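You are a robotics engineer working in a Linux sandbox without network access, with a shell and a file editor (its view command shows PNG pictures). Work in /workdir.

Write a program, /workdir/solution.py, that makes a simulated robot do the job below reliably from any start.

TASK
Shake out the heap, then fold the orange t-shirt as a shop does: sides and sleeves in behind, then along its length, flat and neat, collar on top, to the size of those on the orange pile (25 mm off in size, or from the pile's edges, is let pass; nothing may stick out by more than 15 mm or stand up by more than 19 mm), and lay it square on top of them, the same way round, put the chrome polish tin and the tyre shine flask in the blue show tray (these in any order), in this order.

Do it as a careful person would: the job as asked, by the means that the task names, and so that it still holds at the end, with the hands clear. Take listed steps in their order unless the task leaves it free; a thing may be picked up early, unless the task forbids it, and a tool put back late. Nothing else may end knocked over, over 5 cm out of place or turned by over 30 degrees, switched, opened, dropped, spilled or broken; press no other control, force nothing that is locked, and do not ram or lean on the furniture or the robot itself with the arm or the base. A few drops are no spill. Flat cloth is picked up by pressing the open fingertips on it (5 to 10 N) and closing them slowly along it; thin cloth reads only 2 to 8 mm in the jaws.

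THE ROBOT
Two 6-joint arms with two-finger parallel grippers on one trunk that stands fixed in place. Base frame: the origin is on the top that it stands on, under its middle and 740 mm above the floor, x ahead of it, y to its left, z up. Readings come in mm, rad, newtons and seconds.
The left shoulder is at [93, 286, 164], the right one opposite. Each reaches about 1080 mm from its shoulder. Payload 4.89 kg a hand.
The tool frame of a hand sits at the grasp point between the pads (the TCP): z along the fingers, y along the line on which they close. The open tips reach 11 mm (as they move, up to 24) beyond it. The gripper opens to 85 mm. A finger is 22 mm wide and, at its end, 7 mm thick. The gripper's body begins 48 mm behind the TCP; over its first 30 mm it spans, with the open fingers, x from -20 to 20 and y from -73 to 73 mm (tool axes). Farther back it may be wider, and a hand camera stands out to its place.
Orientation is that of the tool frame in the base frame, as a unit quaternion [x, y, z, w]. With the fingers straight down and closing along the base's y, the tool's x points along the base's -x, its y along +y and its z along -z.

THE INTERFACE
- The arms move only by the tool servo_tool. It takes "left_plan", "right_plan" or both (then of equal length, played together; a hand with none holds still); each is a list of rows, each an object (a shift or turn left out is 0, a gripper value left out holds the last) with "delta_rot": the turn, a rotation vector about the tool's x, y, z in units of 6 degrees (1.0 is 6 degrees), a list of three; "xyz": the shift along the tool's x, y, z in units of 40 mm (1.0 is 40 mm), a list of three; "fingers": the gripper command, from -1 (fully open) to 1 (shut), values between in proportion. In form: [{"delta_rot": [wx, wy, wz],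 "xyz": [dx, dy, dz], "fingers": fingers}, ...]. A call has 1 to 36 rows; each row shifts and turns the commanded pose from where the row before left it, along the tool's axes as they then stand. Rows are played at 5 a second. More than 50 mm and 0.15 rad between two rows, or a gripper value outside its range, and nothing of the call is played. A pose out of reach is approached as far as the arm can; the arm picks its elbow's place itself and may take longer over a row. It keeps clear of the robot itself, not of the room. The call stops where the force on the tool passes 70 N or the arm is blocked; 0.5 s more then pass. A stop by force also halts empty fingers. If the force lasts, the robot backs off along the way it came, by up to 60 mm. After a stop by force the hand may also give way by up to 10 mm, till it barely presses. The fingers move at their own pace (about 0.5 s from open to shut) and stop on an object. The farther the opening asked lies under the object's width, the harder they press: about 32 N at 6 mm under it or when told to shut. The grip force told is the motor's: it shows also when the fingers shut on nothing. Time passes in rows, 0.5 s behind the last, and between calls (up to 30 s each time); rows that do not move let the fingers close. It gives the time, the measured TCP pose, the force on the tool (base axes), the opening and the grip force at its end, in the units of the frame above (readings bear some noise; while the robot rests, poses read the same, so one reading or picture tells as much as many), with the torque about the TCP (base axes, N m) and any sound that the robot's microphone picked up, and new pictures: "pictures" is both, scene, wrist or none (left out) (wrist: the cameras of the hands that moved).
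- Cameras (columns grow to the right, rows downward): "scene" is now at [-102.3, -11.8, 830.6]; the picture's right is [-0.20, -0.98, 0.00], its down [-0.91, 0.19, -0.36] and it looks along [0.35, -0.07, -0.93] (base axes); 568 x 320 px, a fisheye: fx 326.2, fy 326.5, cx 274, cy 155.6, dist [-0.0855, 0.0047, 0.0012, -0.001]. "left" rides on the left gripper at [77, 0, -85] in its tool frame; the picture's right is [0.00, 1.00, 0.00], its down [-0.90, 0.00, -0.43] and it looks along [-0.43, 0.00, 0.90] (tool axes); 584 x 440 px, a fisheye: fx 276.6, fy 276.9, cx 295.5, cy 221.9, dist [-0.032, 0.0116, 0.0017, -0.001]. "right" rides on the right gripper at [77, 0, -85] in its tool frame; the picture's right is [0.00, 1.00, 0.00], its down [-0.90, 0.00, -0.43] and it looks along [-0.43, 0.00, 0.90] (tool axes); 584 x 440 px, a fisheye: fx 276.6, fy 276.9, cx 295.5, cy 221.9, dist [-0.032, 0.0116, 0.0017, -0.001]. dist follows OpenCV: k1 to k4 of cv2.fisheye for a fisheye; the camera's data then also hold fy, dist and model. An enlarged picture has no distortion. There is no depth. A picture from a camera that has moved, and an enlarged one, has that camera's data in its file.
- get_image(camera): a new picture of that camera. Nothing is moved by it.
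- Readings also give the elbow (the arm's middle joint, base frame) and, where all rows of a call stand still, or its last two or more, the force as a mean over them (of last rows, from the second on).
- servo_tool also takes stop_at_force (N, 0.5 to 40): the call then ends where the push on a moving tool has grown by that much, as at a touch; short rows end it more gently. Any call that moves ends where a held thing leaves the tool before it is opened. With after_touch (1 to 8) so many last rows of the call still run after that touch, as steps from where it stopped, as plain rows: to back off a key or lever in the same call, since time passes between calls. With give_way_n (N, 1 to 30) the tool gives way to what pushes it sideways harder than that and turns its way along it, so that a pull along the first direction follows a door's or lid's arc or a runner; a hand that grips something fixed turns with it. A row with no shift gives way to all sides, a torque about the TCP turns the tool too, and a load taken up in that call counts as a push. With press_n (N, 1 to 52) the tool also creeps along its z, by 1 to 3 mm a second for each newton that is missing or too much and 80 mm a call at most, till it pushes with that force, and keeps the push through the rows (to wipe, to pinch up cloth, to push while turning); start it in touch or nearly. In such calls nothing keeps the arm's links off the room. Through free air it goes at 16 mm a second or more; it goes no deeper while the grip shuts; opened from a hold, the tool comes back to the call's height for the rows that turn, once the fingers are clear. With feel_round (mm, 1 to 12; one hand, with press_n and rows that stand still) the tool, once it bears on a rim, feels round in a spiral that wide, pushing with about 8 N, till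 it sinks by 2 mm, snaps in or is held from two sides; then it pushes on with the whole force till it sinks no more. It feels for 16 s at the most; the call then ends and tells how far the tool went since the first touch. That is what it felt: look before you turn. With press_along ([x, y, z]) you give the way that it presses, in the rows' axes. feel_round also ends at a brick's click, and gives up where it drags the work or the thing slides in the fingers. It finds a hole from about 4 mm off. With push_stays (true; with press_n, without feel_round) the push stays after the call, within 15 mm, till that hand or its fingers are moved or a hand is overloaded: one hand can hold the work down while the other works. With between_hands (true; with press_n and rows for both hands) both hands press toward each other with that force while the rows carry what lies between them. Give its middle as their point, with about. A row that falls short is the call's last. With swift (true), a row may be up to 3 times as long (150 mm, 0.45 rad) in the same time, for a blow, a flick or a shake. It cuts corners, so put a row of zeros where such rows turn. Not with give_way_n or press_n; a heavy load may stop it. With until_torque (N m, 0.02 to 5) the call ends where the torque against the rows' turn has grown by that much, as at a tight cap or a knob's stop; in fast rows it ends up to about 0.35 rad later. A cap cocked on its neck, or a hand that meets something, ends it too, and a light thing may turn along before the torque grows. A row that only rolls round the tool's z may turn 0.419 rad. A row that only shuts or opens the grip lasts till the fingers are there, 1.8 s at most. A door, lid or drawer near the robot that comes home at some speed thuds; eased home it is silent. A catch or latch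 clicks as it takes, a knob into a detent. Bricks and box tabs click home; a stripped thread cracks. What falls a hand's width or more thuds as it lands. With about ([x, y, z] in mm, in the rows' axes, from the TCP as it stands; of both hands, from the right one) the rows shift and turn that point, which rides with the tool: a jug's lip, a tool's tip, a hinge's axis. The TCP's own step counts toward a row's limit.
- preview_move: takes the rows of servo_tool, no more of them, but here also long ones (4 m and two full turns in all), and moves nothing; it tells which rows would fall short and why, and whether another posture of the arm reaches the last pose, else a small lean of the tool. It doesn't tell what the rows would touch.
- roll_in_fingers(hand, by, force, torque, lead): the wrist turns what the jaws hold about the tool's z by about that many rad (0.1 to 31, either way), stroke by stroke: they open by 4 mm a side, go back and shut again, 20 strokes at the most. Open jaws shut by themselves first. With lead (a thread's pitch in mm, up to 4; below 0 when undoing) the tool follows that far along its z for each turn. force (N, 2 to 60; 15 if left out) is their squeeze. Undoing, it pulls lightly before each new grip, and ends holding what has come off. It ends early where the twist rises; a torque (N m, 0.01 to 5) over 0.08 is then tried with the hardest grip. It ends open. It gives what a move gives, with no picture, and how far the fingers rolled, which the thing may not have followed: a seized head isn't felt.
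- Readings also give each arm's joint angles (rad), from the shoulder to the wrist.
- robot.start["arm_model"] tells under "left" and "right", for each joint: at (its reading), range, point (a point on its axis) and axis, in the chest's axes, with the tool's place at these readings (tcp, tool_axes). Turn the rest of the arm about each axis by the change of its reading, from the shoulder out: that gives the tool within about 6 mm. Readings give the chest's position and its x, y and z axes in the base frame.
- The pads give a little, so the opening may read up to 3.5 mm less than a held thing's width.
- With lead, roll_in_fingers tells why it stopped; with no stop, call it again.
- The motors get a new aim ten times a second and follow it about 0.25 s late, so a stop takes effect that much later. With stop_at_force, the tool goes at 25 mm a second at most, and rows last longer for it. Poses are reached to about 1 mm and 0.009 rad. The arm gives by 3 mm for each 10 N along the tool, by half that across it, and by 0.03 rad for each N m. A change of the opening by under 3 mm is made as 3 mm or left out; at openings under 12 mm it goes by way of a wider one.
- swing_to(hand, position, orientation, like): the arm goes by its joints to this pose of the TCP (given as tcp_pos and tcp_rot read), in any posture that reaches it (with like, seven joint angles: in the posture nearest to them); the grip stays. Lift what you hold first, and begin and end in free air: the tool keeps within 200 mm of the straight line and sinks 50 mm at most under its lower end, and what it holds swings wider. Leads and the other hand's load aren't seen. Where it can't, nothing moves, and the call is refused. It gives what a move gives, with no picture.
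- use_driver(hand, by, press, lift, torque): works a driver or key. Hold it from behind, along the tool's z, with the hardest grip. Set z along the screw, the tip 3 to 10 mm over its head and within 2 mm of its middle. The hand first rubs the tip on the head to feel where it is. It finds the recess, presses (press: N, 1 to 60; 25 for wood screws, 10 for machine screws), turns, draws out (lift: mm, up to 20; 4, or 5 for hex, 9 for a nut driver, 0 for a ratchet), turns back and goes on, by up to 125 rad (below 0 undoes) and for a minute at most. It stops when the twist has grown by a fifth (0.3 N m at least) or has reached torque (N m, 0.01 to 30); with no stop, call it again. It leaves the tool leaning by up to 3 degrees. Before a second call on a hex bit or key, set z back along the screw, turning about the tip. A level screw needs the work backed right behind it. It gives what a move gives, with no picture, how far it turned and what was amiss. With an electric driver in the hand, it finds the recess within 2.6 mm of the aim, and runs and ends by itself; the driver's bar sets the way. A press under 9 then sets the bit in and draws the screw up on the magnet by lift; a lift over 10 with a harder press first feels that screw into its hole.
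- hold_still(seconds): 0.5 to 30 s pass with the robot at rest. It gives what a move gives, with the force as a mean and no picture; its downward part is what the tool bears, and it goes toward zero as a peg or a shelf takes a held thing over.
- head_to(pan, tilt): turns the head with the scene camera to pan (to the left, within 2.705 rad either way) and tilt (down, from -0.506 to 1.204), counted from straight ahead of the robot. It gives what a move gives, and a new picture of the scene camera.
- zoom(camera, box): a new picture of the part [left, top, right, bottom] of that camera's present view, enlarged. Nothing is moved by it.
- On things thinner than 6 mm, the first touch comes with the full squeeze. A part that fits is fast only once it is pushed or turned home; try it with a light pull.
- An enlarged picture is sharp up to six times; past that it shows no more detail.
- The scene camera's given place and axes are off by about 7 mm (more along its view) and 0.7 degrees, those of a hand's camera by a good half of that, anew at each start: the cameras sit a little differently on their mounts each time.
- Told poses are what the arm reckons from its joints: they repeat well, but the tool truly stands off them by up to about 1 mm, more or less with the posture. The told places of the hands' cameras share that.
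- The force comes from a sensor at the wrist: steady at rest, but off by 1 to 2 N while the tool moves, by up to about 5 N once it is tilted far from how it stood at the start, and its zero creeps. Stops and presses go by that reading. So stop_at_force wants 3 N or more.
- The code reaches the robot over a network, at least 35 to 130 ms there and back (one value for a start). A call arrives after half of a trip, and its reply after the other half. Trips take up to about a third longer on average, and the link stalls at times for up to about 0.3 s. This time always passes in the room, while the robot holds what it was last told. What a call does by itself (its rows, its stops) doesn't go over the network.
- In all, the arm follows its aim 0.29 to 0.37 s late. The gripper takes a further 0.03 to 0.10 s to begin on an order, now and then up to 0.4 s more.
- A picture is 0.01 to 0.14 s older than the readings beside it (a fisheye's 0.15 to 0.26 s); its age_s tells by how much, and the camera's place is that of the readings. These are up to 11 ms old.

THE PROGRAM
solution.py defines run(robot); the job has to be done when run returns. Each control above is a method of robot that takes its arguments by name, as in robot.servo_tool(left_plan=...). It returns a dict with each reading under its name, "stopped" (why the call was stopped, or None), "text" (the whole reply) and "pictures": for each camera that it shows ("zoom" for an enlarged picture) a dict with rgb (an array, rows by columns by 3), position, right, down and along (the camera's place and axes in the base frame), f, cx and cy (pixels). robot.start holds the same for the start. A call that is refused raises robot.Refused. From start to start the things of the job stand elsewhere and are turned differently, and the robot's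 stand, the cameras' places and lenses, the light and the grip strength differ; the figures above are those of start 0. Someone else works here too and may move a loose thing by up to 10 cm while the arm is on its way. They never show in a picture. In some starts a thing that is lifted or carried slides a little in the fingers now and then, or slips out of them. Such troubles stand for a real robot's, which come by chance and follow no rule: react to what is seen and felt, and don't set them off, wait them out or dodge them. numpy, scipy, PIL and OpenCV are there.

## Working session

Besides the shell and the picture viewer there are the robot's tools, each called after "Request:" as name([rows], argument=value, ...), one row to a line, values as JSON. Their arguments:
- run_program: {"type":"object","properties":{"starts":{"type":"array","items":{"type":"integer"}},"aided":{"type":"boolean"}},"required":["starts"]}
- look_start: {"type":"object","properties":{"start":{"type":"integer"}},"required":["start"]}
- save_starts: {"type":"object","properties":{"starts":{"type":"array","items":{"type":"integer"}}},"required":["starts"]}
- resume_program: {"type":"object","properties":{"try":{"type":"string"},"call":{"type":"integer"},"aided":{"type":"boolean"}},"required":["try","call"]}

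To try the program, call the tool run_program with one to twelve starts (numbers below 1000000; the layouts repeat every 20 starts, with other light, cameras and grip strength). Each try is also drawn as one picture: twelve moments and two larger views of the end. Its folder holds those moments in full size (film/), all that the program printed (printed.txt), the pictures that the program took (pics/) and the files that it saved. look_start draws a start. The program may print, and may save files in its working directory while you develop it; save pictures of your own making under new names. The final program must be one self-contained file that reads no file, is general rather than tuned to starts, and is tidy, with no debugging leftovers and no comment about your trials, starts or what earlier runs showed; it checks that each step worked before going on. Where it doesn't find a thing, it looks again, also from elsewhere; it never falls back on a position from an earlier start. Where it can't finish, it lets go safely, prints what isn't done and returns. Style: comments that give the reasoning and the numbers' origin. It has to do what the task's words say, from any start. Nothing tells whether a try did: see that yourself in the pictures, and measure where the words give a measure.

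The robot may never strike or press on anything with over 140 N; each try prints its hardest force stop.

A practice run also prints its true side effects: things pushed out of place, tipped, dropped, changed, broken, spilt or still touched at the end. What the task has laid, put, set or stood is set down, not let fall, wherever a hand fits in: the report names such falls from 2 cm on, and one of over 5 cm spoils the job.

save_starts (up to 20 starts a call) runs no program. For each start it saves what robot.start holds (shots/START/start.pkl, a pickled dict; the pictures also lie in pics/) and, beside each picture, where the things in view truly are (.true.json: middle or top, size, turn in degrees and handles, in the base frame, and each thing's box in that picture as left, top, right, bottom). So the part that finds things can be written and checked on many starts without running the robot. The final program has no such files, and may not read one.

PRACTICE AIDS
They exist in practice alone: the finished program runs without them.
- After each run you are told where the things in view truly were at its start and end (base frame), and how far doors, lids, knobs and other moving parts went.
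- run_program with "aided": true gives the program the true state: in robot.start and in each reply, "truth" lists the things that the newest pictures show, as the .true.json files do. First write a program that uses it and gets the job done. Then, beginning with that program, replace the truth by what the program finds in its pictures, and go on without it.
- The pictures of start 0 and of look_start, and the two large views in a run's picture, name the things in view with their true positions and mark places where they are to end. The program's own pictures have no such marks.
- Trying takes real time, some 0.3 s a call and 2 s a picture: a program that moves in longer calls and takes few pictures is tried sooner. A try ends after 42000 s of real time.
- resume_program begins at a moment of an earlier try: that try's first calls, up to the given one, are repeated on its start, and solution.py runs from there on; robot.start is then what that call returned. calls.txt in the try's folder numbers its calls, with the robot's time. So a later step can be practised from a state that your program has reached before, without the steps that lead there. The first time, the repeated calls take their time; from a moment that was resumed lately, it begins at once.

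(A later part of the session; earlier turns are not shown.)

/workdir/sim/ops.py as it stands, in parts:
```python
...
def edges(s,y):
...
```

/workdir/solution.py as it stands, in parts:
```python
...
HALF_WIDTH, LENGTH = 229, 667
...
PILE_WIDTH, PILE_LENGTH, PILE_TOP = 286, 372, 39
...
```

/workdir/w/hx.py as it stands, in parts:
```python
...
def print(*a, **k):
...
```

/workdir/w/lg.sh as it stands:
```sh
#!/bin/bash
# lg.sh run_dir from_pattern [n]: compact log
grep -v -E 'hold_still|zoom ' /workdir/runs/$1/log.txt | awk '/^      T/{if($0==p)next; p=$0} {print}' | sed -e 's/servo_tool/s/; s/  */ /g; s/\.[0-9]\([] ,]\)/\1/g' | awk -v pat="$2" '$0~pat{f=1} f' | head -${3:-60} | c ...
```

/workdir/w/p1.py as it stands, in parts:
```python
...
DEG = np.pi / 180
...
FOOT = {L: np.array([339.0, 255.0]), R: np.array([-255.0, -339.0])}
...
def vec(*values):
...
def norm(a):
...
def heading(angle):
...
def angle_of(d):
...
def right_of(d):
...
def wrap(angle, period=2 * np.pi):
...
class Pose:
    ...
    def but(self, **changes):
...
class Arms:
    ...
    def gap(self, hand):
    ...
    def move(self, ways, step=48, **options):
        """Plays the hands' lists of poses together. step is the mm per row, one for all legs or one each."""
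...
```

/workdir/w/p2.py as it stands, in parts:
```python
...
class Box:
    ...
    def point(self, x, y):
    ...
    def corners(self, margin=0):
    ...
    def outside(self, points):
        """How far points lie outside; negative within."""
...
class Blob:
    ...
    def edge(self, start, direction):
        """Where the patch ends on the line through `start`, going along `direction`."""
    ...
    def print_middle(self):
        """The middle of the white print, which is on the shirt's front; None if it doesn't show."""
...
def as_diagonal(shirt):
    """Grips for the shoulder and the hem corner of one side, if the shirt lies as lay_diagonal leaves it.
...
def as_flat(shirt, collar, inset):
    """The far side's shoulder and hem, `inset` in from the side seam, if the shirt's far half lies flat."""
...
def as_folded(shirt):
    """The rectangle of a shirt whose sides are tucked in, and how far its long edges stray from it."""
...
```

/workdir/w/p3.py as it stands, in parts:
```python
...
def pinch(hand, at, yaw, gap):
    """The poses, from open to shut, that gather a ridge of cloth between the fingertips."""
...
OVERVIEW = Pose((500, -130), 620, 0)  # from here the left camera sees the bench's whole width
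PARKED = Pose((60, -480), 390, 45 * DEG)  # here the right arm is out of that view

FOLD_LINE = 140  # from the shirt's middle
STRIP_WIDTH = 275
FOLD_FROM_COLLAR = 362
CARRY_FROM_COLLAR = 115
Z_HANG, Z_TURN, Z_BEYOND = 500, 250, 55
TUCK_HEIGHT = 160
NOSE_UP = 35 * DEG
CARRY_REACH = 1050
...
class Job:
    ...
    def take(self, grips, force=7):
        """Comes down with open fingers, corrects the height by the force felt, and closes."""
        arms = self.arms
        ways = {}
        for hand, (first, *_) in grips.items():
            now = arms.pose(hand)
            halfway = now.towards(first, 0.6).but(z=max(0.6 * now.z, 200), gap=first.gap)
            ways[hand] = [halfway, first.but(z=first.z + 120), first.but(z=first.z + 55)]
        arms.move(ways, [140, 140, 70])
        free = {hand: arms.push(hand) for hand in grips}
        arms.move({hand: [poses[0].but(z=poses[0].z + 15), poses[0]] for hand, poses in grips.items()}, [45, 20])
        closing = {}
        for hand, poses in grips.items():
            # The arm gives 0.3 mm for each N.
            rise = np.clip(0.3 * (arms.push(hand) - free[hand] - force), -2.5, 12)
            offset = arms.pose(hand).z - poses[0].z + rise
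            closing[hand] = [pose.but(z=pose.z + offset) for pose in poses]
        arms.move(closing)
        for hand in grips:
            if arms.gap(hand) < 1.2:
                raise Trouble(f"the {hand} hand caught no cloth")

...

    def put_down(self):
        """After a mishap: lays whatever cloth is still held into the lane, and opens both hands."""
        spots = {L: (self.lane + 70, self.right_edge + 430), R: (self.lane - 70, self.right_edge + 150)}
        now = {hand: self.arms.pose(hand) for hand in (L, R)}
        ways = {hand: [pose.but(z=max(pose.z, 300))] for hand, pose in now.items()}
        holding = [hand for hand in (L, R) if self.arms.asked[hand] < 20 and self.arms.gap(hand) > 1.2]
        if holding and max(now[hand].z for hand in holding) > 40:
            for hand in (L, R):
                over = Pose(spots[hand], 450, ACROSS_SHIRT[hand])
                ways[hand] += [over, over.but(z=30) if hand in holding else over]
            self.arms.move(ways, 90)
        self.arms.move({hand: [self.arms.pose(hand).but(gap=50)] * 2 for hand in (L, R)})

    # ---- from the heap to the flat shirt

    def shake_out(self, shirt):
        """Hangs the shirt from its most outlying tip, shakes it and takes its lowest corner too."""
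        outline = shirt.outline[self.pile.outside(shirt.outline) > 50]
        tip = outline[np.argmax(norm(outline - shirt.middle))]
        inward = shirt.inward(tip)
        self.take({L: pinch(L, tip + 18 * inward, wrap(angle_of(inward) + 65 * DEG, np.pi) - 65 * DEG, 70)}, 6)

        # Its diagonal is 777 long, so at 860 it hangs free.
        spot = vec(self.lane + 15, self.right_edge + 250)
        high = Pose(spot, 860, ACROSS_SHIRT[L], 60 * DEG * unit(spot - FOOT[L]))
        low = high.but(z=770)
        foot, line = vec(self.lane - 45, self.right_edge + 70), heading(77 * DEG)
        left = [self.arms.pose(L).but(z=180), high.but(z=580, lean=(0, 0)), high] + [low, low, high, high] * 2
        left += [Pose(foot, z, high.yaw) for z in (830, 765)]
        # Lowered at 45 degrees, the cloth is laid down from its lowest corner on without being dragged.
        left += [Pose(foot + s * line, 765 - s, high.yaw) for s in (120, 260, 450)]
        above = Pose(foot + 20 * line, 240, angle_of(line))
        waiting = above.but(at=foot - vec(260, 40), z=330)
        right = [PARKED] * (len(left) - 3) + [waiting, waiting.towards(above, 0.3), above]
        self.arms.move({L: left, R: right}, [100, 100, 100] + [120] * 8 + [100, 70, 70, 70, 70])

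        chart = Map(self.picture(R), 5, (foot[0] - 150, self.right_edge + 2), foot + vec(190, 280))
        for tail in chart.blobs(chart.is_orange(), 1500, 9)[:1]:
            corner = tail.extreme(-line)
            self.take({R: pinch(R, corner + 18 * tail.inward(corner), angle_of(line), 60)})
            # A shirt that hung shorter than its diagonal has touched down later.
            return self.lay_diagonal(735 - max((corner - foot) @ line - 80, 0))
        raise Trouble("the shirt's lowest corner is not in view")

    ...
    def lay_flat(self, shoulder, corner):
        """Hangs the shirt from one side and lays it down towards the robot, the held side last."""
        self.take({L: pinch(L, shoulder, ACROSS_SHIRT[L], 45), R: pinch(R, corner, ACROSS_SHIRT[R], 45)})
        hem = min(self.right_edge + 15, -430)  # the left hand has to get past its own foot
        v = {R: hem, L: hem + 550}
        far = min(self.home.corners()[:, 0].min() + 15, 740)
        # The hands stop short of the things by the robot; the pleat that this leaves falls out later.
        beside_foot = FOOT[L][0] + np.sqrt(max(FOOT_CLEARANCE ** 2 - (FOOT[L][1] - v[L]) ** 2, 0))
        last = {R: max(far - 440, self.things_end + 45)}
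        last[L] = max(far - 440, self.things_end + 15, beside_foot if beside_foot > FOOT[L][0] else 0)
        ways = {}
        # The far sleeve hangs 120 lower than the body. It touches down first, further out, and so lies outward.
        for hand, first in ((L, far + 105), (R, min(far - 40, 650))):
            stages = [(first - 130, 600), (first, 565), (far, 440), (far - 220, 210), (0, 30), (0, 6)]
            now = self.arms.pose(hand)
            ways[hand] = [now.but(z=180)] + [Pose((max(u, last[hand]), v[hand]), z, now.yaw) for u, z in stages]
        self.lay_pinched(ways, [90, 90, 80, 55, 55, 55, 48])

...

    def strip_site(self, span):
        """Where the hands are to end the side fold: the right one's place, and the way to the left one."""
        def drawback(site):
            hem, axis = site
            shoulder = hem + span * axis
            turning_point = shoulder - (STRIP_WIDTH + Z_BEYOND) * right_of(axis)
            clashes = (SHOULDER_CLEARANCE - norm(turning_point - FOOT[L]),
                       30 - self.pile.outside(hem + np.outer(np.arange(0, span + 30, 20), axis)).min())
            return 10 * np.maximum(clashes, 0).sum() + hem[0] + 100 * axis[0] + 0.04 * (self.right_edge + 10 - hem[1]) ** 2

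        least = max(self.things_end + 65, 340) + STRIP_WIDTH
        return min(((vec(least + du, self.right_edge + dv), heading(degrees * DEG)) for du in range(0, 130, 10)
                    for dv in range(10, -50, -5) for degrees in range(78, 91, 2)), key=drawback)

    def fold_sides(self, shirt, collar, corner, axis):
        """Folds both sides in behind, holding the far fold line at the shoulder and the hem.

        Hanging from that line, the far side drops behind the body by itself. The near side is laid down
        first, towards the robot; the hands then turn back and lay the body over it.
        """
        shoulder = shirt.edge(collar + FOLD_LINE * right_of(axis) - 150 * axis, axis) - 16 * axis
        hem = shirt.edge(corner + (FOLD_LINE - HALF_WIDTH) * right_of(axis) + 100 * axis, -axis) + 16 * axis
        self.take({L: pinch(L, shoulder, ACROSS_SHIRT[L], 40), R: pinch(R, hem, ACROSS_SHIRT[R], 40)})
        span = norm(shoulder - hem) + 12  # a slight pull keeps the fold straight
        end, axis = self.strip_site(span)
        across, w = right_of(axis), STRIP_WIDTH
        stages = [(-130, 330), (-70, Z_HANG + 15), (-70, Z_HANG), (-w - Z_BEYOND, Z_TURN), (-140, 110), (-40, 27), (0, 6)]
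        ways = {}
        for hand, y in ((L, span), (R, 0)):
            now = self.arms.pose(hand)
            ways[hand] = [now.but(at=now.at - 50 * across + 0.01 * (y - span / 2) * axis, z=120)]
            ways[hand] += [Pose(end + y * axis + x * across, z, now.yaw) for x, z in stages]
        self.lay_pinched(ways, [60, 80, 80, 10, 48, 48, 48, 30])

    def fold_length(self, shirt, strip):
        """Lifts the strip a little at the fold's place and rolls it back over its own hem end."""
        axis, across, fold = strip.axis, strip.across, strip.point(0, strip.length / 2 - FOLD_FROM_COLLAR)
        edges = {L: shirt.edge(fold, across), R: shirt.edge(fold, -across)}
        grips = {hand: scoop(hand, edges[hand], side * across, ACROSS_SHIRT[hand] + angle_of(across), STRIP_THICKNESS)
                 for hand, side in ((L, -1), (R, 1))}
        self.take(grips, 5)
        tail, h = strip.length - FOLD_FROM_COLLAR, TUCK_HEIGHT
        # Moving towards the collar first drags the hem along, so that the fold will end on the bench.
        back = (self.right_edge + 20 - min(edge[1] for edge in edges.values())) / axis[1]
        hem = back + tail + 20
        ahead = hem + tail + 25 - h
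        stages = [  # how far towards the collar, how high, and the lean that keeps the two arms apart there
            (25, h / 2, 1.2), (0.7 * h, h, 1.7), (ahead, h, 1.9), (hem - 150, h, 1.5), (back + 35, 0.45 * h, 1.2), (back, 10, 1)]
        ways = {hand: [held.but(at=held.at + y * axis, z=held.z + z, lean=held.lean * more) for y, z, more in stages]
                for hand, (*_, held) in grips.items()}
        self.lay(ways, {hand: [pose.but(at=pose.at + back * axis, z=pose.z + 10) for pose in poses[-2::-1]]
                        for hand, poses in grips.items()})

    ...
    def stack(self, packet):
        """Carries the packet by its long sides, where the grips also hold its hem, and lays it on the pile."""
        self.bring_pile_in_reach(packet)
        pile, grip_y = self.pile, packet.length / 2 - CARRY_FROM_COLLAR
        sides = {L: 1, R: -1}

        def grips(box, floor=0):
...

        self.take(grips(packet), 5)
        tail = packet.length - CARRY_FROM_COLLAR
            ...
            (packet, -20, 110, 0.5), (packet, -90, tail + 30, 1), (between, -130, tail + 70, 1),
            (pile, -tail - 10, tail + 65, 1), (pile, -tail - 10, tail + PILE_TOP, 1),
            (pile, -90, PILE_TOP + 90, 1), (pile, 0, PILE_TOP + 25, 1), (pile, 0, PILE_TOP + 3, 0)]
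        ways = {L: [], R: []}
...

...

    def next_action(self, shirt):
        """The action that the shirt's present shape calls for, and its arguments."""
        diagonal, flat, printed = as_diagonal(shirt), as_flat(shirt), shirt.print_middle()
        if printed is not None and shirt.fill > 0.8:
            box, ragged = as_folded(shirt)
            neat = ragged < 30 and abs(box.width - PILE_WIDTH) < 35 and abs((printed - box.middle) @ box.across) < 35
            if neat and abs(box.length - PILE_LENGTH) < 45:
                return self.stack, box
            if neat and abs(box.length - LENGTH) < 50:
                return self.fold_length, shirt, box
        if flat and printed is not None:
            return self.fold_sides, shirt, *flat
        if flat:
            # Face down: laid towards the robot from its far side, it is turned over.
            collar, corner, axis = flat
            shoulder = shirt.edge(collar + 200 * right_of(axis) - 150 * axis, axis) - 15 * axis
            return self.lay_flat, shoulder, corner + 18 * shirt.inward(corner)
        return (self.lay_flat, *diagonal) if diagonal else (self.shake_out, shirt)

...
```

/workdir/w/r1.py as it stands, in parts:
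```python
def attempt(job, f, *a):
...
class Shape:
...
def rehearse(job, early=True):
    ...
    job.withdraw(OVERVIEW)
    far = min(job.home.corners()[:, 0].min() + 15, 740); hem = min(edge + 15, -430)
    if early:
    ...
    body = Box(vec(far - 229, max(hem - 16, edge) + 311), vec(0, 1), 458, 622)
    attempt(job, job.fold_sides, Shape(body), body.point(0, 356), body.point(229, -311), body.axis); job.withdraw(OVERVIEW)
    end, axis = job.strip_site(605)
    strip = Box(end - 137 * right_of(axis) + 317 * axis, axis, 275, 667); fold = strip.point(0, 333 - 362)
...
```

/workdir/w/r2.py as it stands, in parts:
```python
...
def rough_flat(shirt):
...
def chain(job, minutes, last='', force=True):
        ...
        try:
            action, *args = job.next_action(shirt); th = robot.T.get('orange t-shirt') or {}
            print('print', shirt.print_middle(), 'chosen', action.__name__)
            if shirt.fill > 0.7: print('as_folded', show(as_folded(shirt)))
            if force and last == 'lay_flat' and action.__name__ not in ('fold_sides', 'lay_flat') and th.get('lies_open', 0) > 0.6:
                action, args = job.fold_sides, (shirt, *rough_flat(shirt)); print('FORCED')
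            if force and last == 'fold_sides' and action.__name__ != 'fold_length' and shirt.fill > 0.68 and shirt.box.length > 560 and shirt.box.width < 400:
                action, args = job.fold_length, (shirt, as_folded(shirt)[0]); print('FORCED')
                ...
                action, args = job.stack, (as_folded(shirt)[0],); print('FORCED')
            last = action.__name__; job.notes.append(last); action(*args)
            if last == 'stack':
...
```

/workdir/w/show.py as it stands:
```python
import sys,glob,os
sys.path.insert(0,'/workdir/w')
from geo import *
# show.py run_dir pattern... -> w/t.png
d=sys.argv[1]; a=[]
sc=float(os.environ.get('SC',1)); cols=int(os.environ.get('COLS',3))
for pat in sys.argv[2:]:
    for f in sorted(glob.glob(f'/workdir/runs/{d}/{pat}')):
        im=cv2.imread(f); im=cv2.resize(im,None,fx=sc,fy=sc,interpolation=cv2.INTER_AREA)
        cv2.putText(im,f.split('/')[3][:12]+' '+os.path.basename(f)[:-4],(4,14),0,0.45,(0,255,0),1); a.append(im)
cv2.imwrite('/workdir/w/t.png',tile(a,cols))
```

View /workdir/w/t.png

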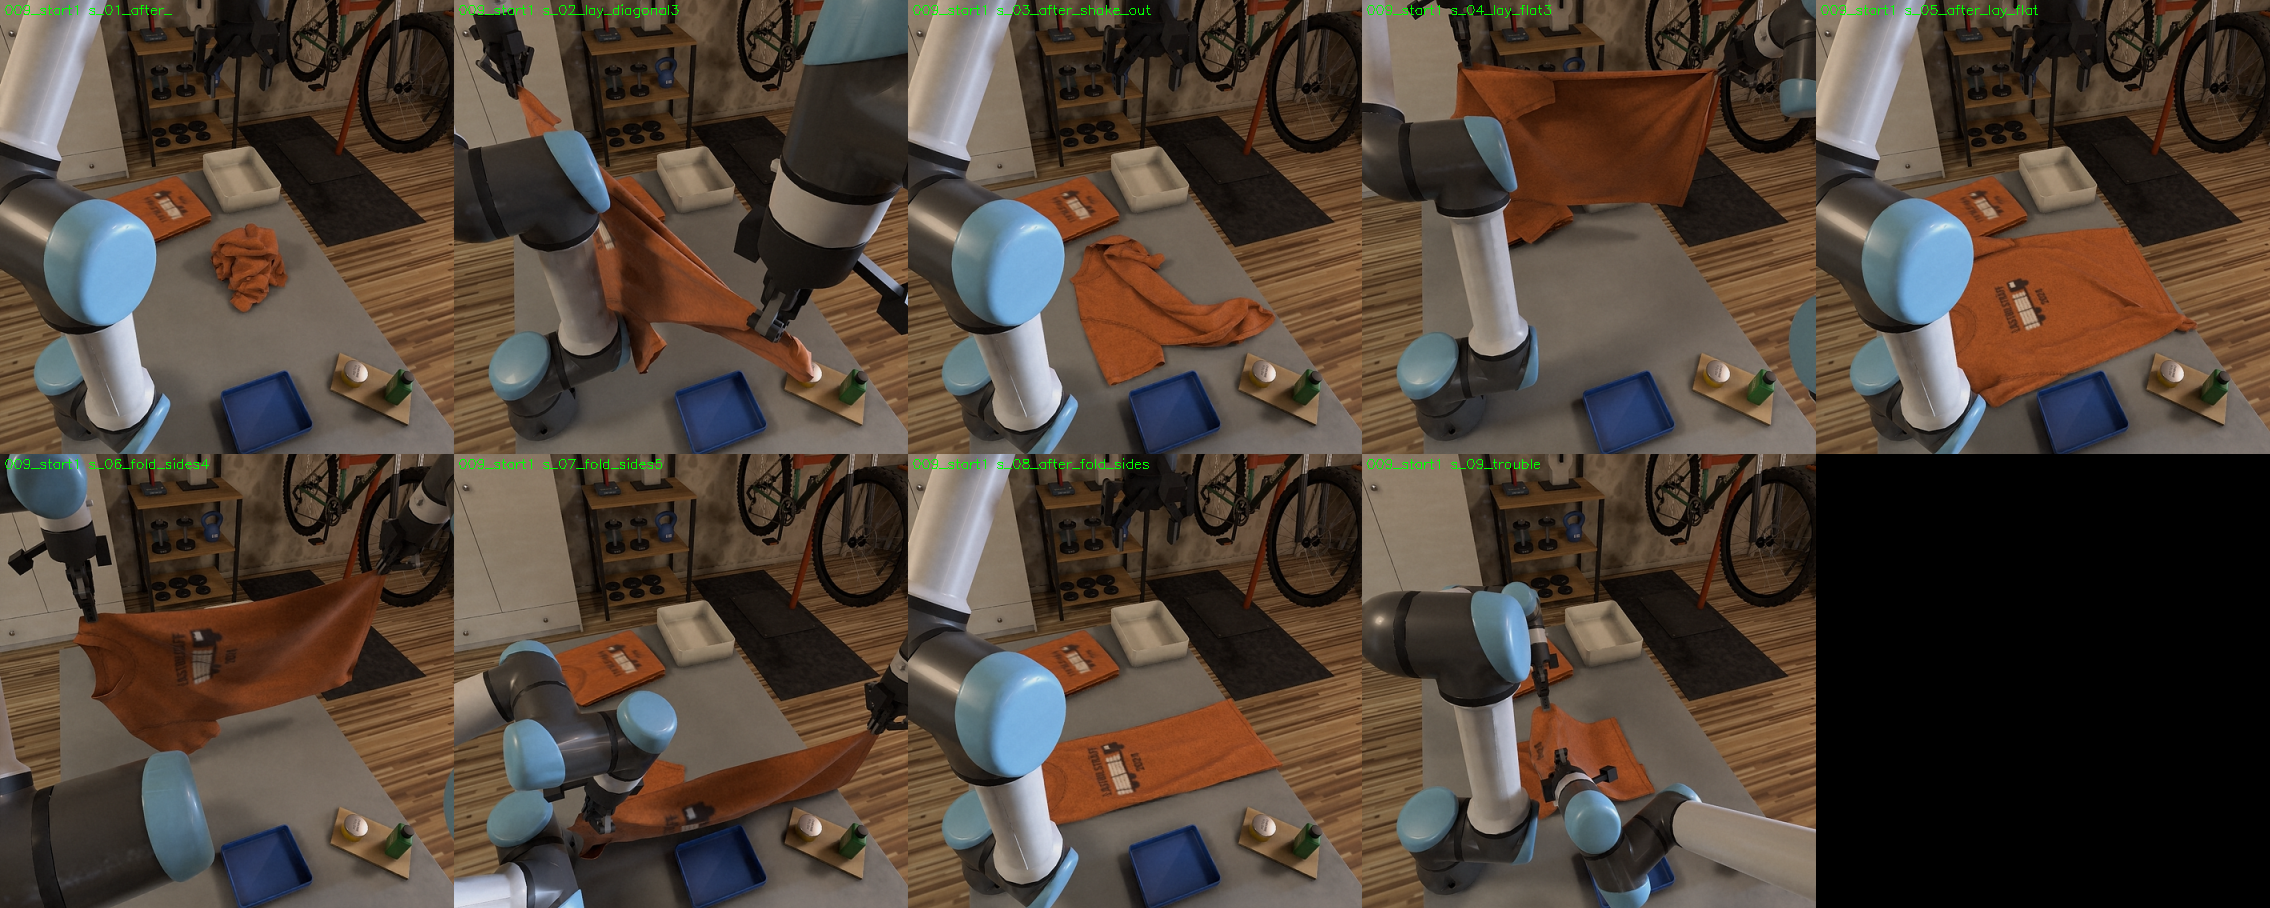

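```bash
cd /workdir; ls runs/009_start17; SC=0.8 COLS=5 python3 w/show.py '009_start17' 's_0[6-9]*.png' 's_1*.png'; w/lg.sh 009_start17 'fold_length' 45
```

```text
calls.txt
film
film.png
log.pkl
log.txt
pics
printed.txt
s_01_after_.png
s_02_lay_diagonal3.png
s_03_after_shake_out.png
s_04_lay_flat3.png
s_05_after_lay_flat.png
s_06_fold_sides4.png
s_07_fold_sides5.png
s_08_after_fold_sides.png
s_09_fold_length3.png
s_10_fold_length4.png
s_11_after_fold_length.png
s_12_stack3.png
s_13_stack5.png
s_14_stacked.png
s_15_trouble.png
s_16_after_trouble.png
s_17_trouble.png
s_18_after_trouble.png
solution.py
v_00_.png
v_01_shake_out.png
v_02_lay_flat.png
v_03_fold_sides.png
v_04_fold_length.png
v_05_trouble.png
v_06_trouble.png
== fold_length (Blob(Box([ 489 -161] -0.6deg 241x664) area 144893 fill 0.90), Box([ 486. -161] -0.5deg 222x663)) min 39.5
 53 s 6 wall 1 t=103 | L [ 589 -190. 57] y-90 l6 w60 g0 F[-0 -0 0] | R [ 369 -191 56. ] y89 l5 w60 g0 F[0 0 0] 
 54 s 2 wall 13 t=104 | L [ 589 -192 3] y-90 l5 w60 g0 F[-1 0 3] | R [ 372 -190 4. ] y89 l6 w60 g0 F[0 0 4. ] 
 55 s 7 wall 220 t=111 | L [ 562 -192 3] y-90 l27 w5 g2 F[ 1 -0 3] | R [ 397 -190 3] y89 l27 w5 g5 F[-1 1 3] 
 T [[416, -508, -1], [477, -496, 1], [382, 54, 8], [600, 1, 1]] [487, 151, 2] 0.43 28.0
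 56 s 7 wall 68 t=114 | L [563 -16 192] y-90 l50 w3 g31 F[-0 0 -0] | R [398 -13 192] y90 l51 w3 g31 F[-1 2 0] 
 T [[431, -216, 2], [486, -195, 1], [379, 61, 6], [590, -10, 2]] [488, 151, 2] 0.24 205.0
 T [[431, -216, 2], [486, -195, 1], [379, 61, 6], [590, -10, 2]] [488, 151, 2] 0.24 204.0
 58 s 6 wall 58 t=116 | L [ 560 -302 191] y-90 l40 w3 g31 F[-0 0 -0] | R [ 397 -302 192] y89 l40 w3 g32 F[-0 2 0] 
 T [[456, -337, 2], [485, -300, 2], [363, -181, 11], [576, -214, 1]] [463, -77, 2] 0.19 205.0
 60 s 13 wall 110 t=119 | L [ 587. -475 57] y-90 l6 w60 g0 F[-0 0 0] | R [ 367 -473. 57] y89 l6 w60 g0 F[0 0 0] 
 T [[454, -365, 1], [484, -333, 1], [364, -235, 6], [576, -264, 3]] [464, -132, 2] 0.25 50.0
== find_shirt () min 47.4
 61 s 7 wall 10 t=122 | L [ 498 -130 620] y0 l0 w85 g0 F[ 0 0 -0] | R [ 62. -479 391] y45 l0 w85 g0 F[0. 0 0] 
 -> find_shirt Blob(Box([ 485 -301] 1.7deg 254x389) area 86145 fill 0.87)
print [ 456 -361] chosen lay_flat
as_folded (Box([ 476 -299] 2.8deg 233x383), 18.33876269776559)
FORCED
== stack (Box([ 476 -299] 2.8deg 233x383)) min 47.7
== slide_pile (Box([789 -29] 4.3deg 286x372)) min 47.7
 65 s 8 wall 2 t=126 | L [1003 67 80] y-5 l0 w84 g0 F[ 0 -0. 0] 
 66 s 16 wall 5 t=130 | L [958 98 88] y4 l0 w85 g0 F[ 0 -0. 0] 
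== find_pile ([789 -29]) min 47.8
 67 s 5 wall 2 t=131 | L [808 -29 440] y0 l0 w85 g0 F[-0 0 0] | R [ 60. -480 390] y45 l0 w85 g0 F[0 0 0] 
 -> find_pile Box([777 -22] 0.3deg 286x372)
 70 s 8 wall 2 t=135 | L [ 584 -216 62] y-87 l12 w60 g0 F[0 0 0] | R [ 358 -228 60] y-87 l12 w60 g0 F[0. 0 0] 
 71 s 2 wall 14 t=136 | L [ 587 -217 7] y-86 l11 w60 g0 F[-0 -0 2] | R [ 360. -228 7] y-87 l11 w60 g0 F[-0 1 3] 
 72 s 6 wall 109 t=139 | L [ 562 -218 5] y-87 l27 w4 g31 F[-0 0 3] | R [ 383 -226 5] y-86 l27 w4 g31 F[-1 1 4] 
 T [[454, -365, 1], [484, -334, 1], [383, -233, 7], [576, -263, 1]] [461, -133, 2] 0.24 50.0
 73 s 12 wall 133 t=144 | L [ 716 -211 342] y-80 l35 w4 g32 F[-0 -0 0] | R [ 538 -216 340] y-97 l43 w4 g31 F[-1 1 0] 
 T [[510, -346, 1], [514, -310, 1], [537, -223, 338], [566, -177, 113]] [619, -132, 315] 0.17 372.0
 T [[510, -346, 1], [514, -310, 1], [537, -223, 338], [565, -177, 113]] [619, -132, 315] 0.17 372.0
 75 s 5 wall 78 t=146 | L [ 868 -221 311] y-79 l16 w4 g31 F[-0 -0 0] | R [ 688 -224. 313] y-98 l42 w4 g31 F[-1. 1 0] 
 T [[601, -327, 2], [585, -298, 1], [687, -231, 310], [717, -184, 86]] [767, -148, 273] 0.18 344.0
 T [[601, -327, 2], [585, -298, 1], [687, -231, 310], [716, -183, 86]] [767, -148, 273] 0.18 344.0
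 77 s 21 wall 161 t=152 | L [890 55 93] y-89 l11 w60 g0 F[0 0 0. ] | R [662 53 100] y-90 l24 w60 g0 F[-0 1 0] 
 T [[617, -317, 2], [594, -296, 1], [672, 45, 48], [715, -114, 40]] [762, 129, 41] 0 82.0
== return_pile () min 56.4
== find_pile ([777 -22], 49) min 56.4
 79 s 9 wall 7 t=154 | L [794 -23 440] y0 l0 w84 g0 F[-0 0 0] | R [ 62 -480 391] y45 l0 w85 g0 F[-0 -0 -0] 
 82 s 3 wall 1 t=157 | L [776 -95 439] y0 l0 w84 g0 F[ 0. 0 -0] | R [ 59 -480 389] y45 l0 w85 g0 F[ 0 0 -0] 
 85 s 3 wall 1 t=160 | L [ 772 -112 440. ] y0 l0 w84 g0 F[ 0 0 -0] | R [ 60. -480 390] y45 l0 w85 g0 F[-0 0 -0] 
!!! TROUBLE the pile can't be made out
== put_down () min 56.7
 89 s 2 wall 1 t=163 | L [ 772 -112 439] y0 l0 w50 g0 F[ 0 -0 0] | R [ 60 -480 390] y45 l0 w50 g0 F[-0 0 0] 
```

View /workdir/w/t.png

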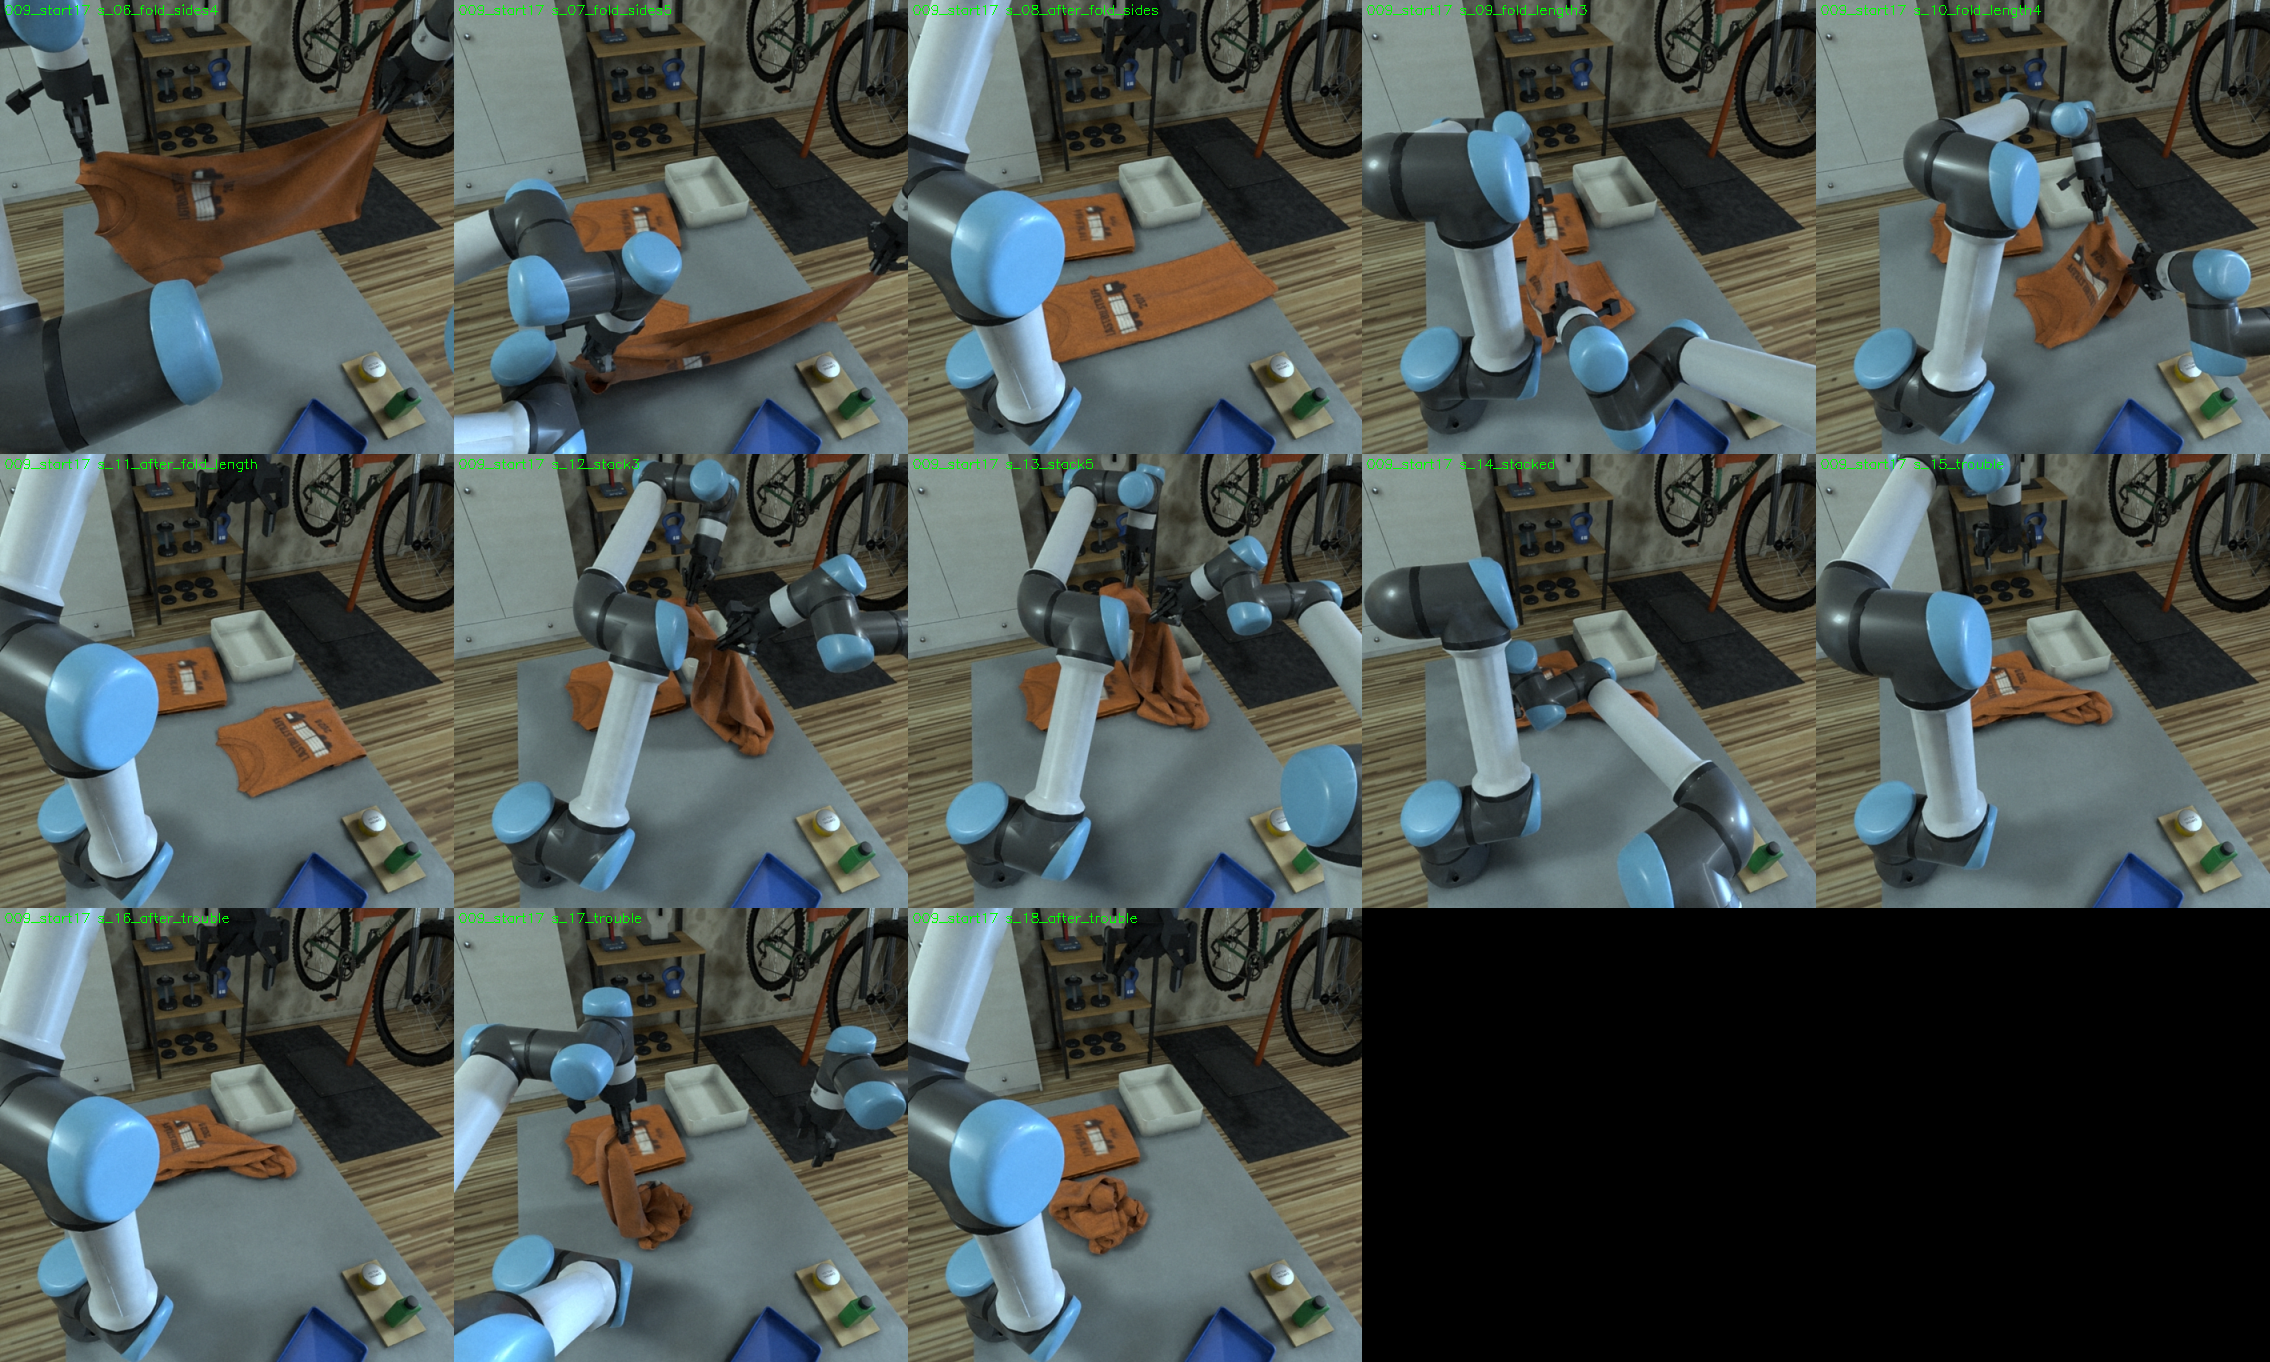

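```bash
cd /workdir; cp w/p3.py w/p3_009.py; python3 - <<'E'
import re
s=open('w/p3.py').read()
def rep(a,b):
    global s
    assert s.count(a)==1,(s.count(a),a)
    s=s.replace(a,b)
def body(name,new):
    global s
    m=re.search(r'    def %s\(.*?(?=\n    def |\n    # ----|\n\ndef )'%name,s,re.S); assert m,name
    s=s[:m.start()]+new.strip('\n')+'\n'+s[m.end():]
rep('''FOLD_LINE = 140  # from the shirt's middle
STRIP_WIDTH = 275
FOLD_FROM_COLLAR = 362
CARRY_FROM_COLLAR = 115
Z_HANG, Z_TURN, Z_BEYOND = 500, 250, 55
TUCK_HEIGHT = 160
''','''FLAP = 86
STRIP_WIDTH = 280
FOLD_FROM_COLLAR = 352
CARRY_FROM_COLLAR = 120
Z_HANG, Z_TURN, Z_BEYOND, Z_PULL = 500, 290, 45, 18
TUCK_HEIGHT, TUCK_FLAT = 300, 80
QUICK = False
''')
rep('''            closing[hand] = [pose.but(z=pose.z + offset) for pose in poses]
''','''            closing[hand] = [pose.but(z=pose.z + offset) for pose in poses]
            closing[hand] += [closing[hand][-1].but(z=closing[hand][-1].z + dz) for dz in (1.5, 4)] * QUICK
''')
body('put_down','''
    def put_down(self):
        """After a mishap: lays whatever cloth is still held into the lane, and opens both hands."""
        arms = self.arms
        now = {hand: arms.pose(hand) for hand in (L, R)}
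        held = [pose for hand, pose in now.items() if arms.asked[hand] < 20 and arms.gap(hand) > 1.2]
        if held and max(pose.z for pose in held) > 60:
            # Both hands shift alike, so that they don't pull against each other.
            shift = vec(self.lane, self.right_edge + 280) - np.mean([pose.at for pose in held], 0)
            ways = {hand: [pose.but(z=max(pose.z, 300)), OVERVIEW if hand == L else PARKED] for hand, pose in now.items()}
            ways.update({hand: [pose.but(z=max(pose.z, 300))] * 2 + [pose.but(at=pose.at + shift, z=z) for z in (300, 30)]
                         for hand, pose in now.items() if pose in held})
            try:
                arms.move(ways, 80)
            except Trouble as trouble:
                print("Letting go here, since", trouble)
        arms.move({hand: [arms.pose(hand).but(gap=50)] * 2 for hand in (L, R)})
''')
rep('''        outline = shirt.outline[self.pile.outside(shirt.outline) > 50]
        tip = outline[np.argmax(norm(outline - shirt.middle))]
        inward = shirt.inward(tip)
        self.take({L: pinch(L, tip + 18 * inward, wrap(angle_of(inward) + 65 * DEG, np.pi) - 65 * DEG, 70)}, 6)
''','''        outline = shirt.outline
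        free = (self.pile.outside(outline) > 50) & (norm(outline - FOOT[L]) > 160) & (outline[:, 0] > self.things_end + 30)
        tip = outline[np.argmax(norm(outline - shirt.middle) * free)]
        inward = shirt.inward(tip)
        # The hand always faces the cloth, so that it hangs the same way round each time.
        midway = angle_of(tip - FOOT[L]) + 14 * DEG  # the yaw at the middle of the wrist's range
        yaw = midway + np.clip(wrap(angle_of(inward) - midway), -165 * DEG, 165 * DEG)
        self.take({L: pinch(L, tip + 18 * inward, yaw, 70)}, 6)
''')
rep("foot, line = vec(self.lane - 45, self.right_edge + 70), heading(77 * DEG)","foot, line = vec(self.lane - 45, self.right_edge + FOOT_FROM_EDGE), heading(77 * DEG)")
rep("QUICK = False\n","QUICK = False\nFOOT_FROM_EDGE = 115\n")
rep("hem = min(self.right_edge + 15, -430)","hem = min(self.right_edge + 25, -430)")
rep("far = min(self.home.corners()[:, 0].min() + 15, 740)","far = min(self.home.corners()[:, 0].min() + 15, 710)")
rep('''        for hand, first in ((L, far + 105), (R, min(far - 40, 650))):
            stages = [(first - 130, 600), (first, 565), (far, 440), (far - 220, 210), (0, 30), (0, 6)]
''','''        for hand, first in ((L, far + 105), (R, far - 50)):
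            stages = [(first - 130, 600), (first, 565), (far + 25, 480), (far - 220, 210), (0, 30), (0, 6)]
''')
body('strip_site','''
    def strip_site(self, span):
        """Where the hands are to end the side fold: the right one's place, and the way to the left one."""
        def drawback(site):
            hem, axis = site
            # The collar stands out 40 beyond the left hand, and has to get past that arm's foot.
            collar = hem + (span + 40) * axis - np.outer(np.linspace(0, STRIP_WIDTH + Z_BEYOND, 15), right_of(axis))
            clashes = (88 - norm(collar - FOOT[L]).min(),
                       30 - self.pile.outside(hem + np.outer(np.arange(0, span + 30, 20), axis)).min())
            return 10 * np.maximum(clashes, 0).sum() + hem[0] + 100 * axis[0] + 0.04 * (self.right_edge + 15 - hem[1]) ** 2

        least = max(self.things_end + 65, 340) + STRIP_WIDTH
        return min(((vec(least + du, self.right_edge + dv), heading(degrees * DEG)) for du in range(0, 130, 10)
                    for dv in range(15, -65, -5) for degrees in range(78, 91, 2)), key=drawback)
''')
rep("def fold_sides(self, shirt, collar, corner, axis):","def fold_sides(self, shoulder, hem):")
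rep('''        shoulder = shirt.edge(collar + FOLD_LINE * right_of(axis) - 150 * axis, axis) - 16 * axis
        hem = shirt.edge(corner + (FOLD_LINE - HALF_WIDTH) * right_of(axis) + 100 * axis, -axis) + 16 * axis
''','')
rep("span = norm(shoulder - hem) + 12","span = norm(shoulder - hem) + Z_PULL")
rep("(-140, 110), (-40, 27), (0, 6)]","(-150, 135), (-40, 30), (0, 6)]")
rep('''        # Moving towards the collar first drags the hem along, so that the fold will end on the bench.
        back = (self.right_edge + 20 - min(edge[1] for edge in edges.values())) / axis[1]
        hem = back + tail + 20
        ahead = hem + tail + 25 - h
        stages = [  # how far towards the collar, how high, and the lean that keeps the two arms apart there
            (25, h / 2, 1.2), (0.7 * h, h, 1.7), (ahead, h, 1.9), (hem - 150, h, 1.5), (back + 35, 0.45 * h, 1.2), (back, 10, 1)]
''','''        back = (self.right_edge + 20 - min(edge[1] for edge in edges.values())) / axis[1]
        # Further left than v = -30 the two arms would meet.
        top = min(back + TUCK_FLAT + tail + 10, (-30 - edges[R][1]) / axis[1])
        turn, low = min(top, back + tail + 10), min(h, tail + 10)
        stages = [  # how far towards the collar, how high, and the lean that keeps the two arms apart there
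            (0.1 * top, h / 3, 1.1), (0.6 * top, 0.75 * h, 1.4), (top, h, 1.5), (turn, low, 1.4),
            (back + 0.42 * (turn - back), 0.48 * low, 1.2), (back, 10, 1)]
''')
rep('''            (pile, -tail - 10, tail + 65, 1), (pile, -tail - 10, tail + PILE_TOP, 1),
''','''            (pile, -tail + 25, tail + 65, 1), (pile, -tail + 25, tail + PILE_TOP - 10, 1),
''')
body('next_action','''
    def next_action(self, shirt):
        """The action that the shirt's present shape calls for, and its arguments."""
        collar, printed = shirt.collar(), shirt.print_middle()
        if collar and printed is not None and shirt.fill > 0.8:
            box, ragged = as_folded(shirt)
            neat = ragged < 30 and abs(box.width - PILE_WIDTH) < 35 and abs((printed - box.middle) @ box.across) < 35
            if neat and abs(box.length - PILE_LENGTH) < 45:
                return self.stack, box
            if neat and abs(box.length - LENGTH) < 50:
                return self.fold_length, shirt, box
        # Face down, it is laid towards the robot from its far side, which turns it over.
        flat = collar and as_flat(shirt, collar, 25 if printed is None else FLAP)
        if flat:
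            return (self.lay_flat if printed is None else self.fold_sides), *flat
        diagonal = as_diagonal(shirt)
        return (self.lay_flat, *diagonal) if diagonal else (self.shake_out, shirt)
''')
open('w/p3.py','w').write(s)

s=open('w/r1.py').read()
rep("far = min(job.home.corners()[:, 0].min() + 15, 740); hem = min(edge + 15, -430)","far = min(job.home.corners()[:, 0].min() + 15, 710); hem = min(edge + 25, -430)")
rep("attempt(job, job.fold_sides, Shape(body), body.point(0, 356), body.point(229, -311), body.axis)","attempt(job, job.fold_sides, body.point(143, 300), body.point(143, -295))")
rep("end, axis = job.strip_site(605)","end, axis = job.strip_site(613)")
open('w/r1.py','w').write(s)

s=open('w/r2.py').read()
s=re.sub(r'def rough_flat.*?(?=def chain)','',s,flags=re.S)
rep('''            if force and last == 'lay_flat' and action.__name__ not in ('fold_sides', 'lay_flat') and th.get('lies_open', 0) > 0.6:
                action, args = job.fold_sides, (shirt, *rough_flat(shirt)); print('FORCED')
''','')
rep("print('print', shirt.print_middle(), 'chosen', action.__name__)","print('print', shirt.print_middle(), 'collar', shirt.collar(), 'chosen', action.__name__)")
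rep("            last = action.__name__; job.notes","            if action.__name__ == 'shake_out' and time.time() - robot.t0 > 42 * 60: job.notes.append('LATE'); return\n            last = action.__name__; job.notes")
open('w/r2.py','w').write(s)
E
python3 w/dry.py 1 0 3 17 18 7; grep -E 'START|IKFAIL|JUMP|TROUBLE|strip_site|packet' /tmp/dry/log.txt | cut -c1-160
```

```text
START 1
!!! TROUBLE g no picture
== strip_site (613.0) min 0.0
  -> strip_site ([ 620. -490.], [0. 1.])
== strip_site (613) min 0.0
  -> strip_site ([ 620. -490.], [0. 1.])
packet Box([ 483. -285.] 0.0deg 280x370)
START 0
!!! TROUBLE g no picture
== strip_site (613.0) min 0.0
  -> strip_site ([ 620. -485.], [0. 1.])
== strip_site (613) min 0.0
  -> strip_site ([ 620. -485.], [0. 1.])
packet Box([ 483. -235.] 0.0deg 280x370)
START 3
!!! TROUBLE g no picture
== strip_site (613.0) min 0.0
  -> strip_site ([ 682. -375.], [0.1 1. ])
   JUMP left 3 [ 0.3  0.1 -0.2 -0.1  0.   0.7]
== strip_site (613) min 0.0
  -> strip_site ([ 682. -375.], [0.1 1. ])
packet Box([ 564.3 -184.4] -6.0deg 280x370)
   IKFAIL right 20 [ 790. -151.  330.] [0.7 1.2 0.3 2.7 0.7 1.6]
   IKFAIL right 21 [ 790. -151.  312.] [0.7 1.2 0.3 2.7 0.7 1.6]
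   IKFAIL right 22 [ 790. -151.  294.] [0.7 1.2 0.3 2.7 0.7 1.6]
   IKFAIL right 23 [ 781. -126.  265.] [0.7 1.2 0.3 2.7 0.7 1.6]
   IKFAIL right 24 [ 773. -101.  236.] [0.7 1.2 0.3 2.7 0.7 1.6]
   IKFAIL right 25 [764. -76. 207.] [0.7 1.2 0.3 2.7 0.7 1.6]
START 17
!!! TROUBLE g no picture
== strip_site (613.0) min 0.0
  -> strip_site ([ 620. -490.], [0. 1.])
== strip_site (613) min 0.0
  -> strip_site ([ 620. -490.], [0. 1.])
packet Box([ 483. -285.] 0.0deg 280x370)
START 18
!!! TROUBLE g no picture
== strip_site (613.0) min 0.0
  -> strip_site ([ 682. -485.], [0. 1.])
== strip_site (613) min 0.0
  -> strip_site ([ 682. -485.], [0. 1.])
packet Box([ 545. -285.] 0.0deg 280x370)
START 7
!!! TROUBLE g no picture
== strip_site (613.0) min 0.0
  -> strip_site ([ 665. -490.], [0. 1.])
== strip_site (613) min 0.0
  -> strip_site ([ 665. -490.], [0. 1.])
packet Box([ 528. -285.] 0.0deg 280x370)
```

```bash
cd /workdir; sed -i 's/^FOOT_FROM_EDGE = 115/FOOT_FROM_EDGE = 130/' w/p3.py
cat > w/v10.py <<'E'
SPLITS.update({'lay_diagonal': [3], 'fold_sides': [5], 'fold_length': [3, 5], 'stack': [3, 6]})
REHEARSE = []; MINUTES = 64
VARIANTS = {1: dict(TUCK_HEIGHT=300, TUCK_FLAT=80), 17: dict(TUCK_HEIGHT=380, TUCK_FLAT=0, CARRY_FROM_COLLAR=100),
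            7: dict(TUCK_HEIGHT=330, TUCK_FLAT=40, CARRY_FROM_COLLAR=130, QUICK=True), 0: dict(TUCK_HEIGHT=330, TUCK_FLAT=20, Z_TURN=305),
            6: dict(TUCK_HEIGHT=270, TUCK_FLAT=120, QUICK=True), 16: dict(TUCK_HEIGHT=350, TUCK_FLAT=30, Z_TURN=280, Z_BEYOND=30)}
E
cat w/p1.py w/p2.py w/p3.py w/hx.py w/r1.py w/r2.py w/v10.py > solution.py; python3 -c "import solution"; rm -f log.txt; python3 -m pyflakes w/p3.py 2>/dev/null | grep -v undefined | head
```

```text
(no output)
```

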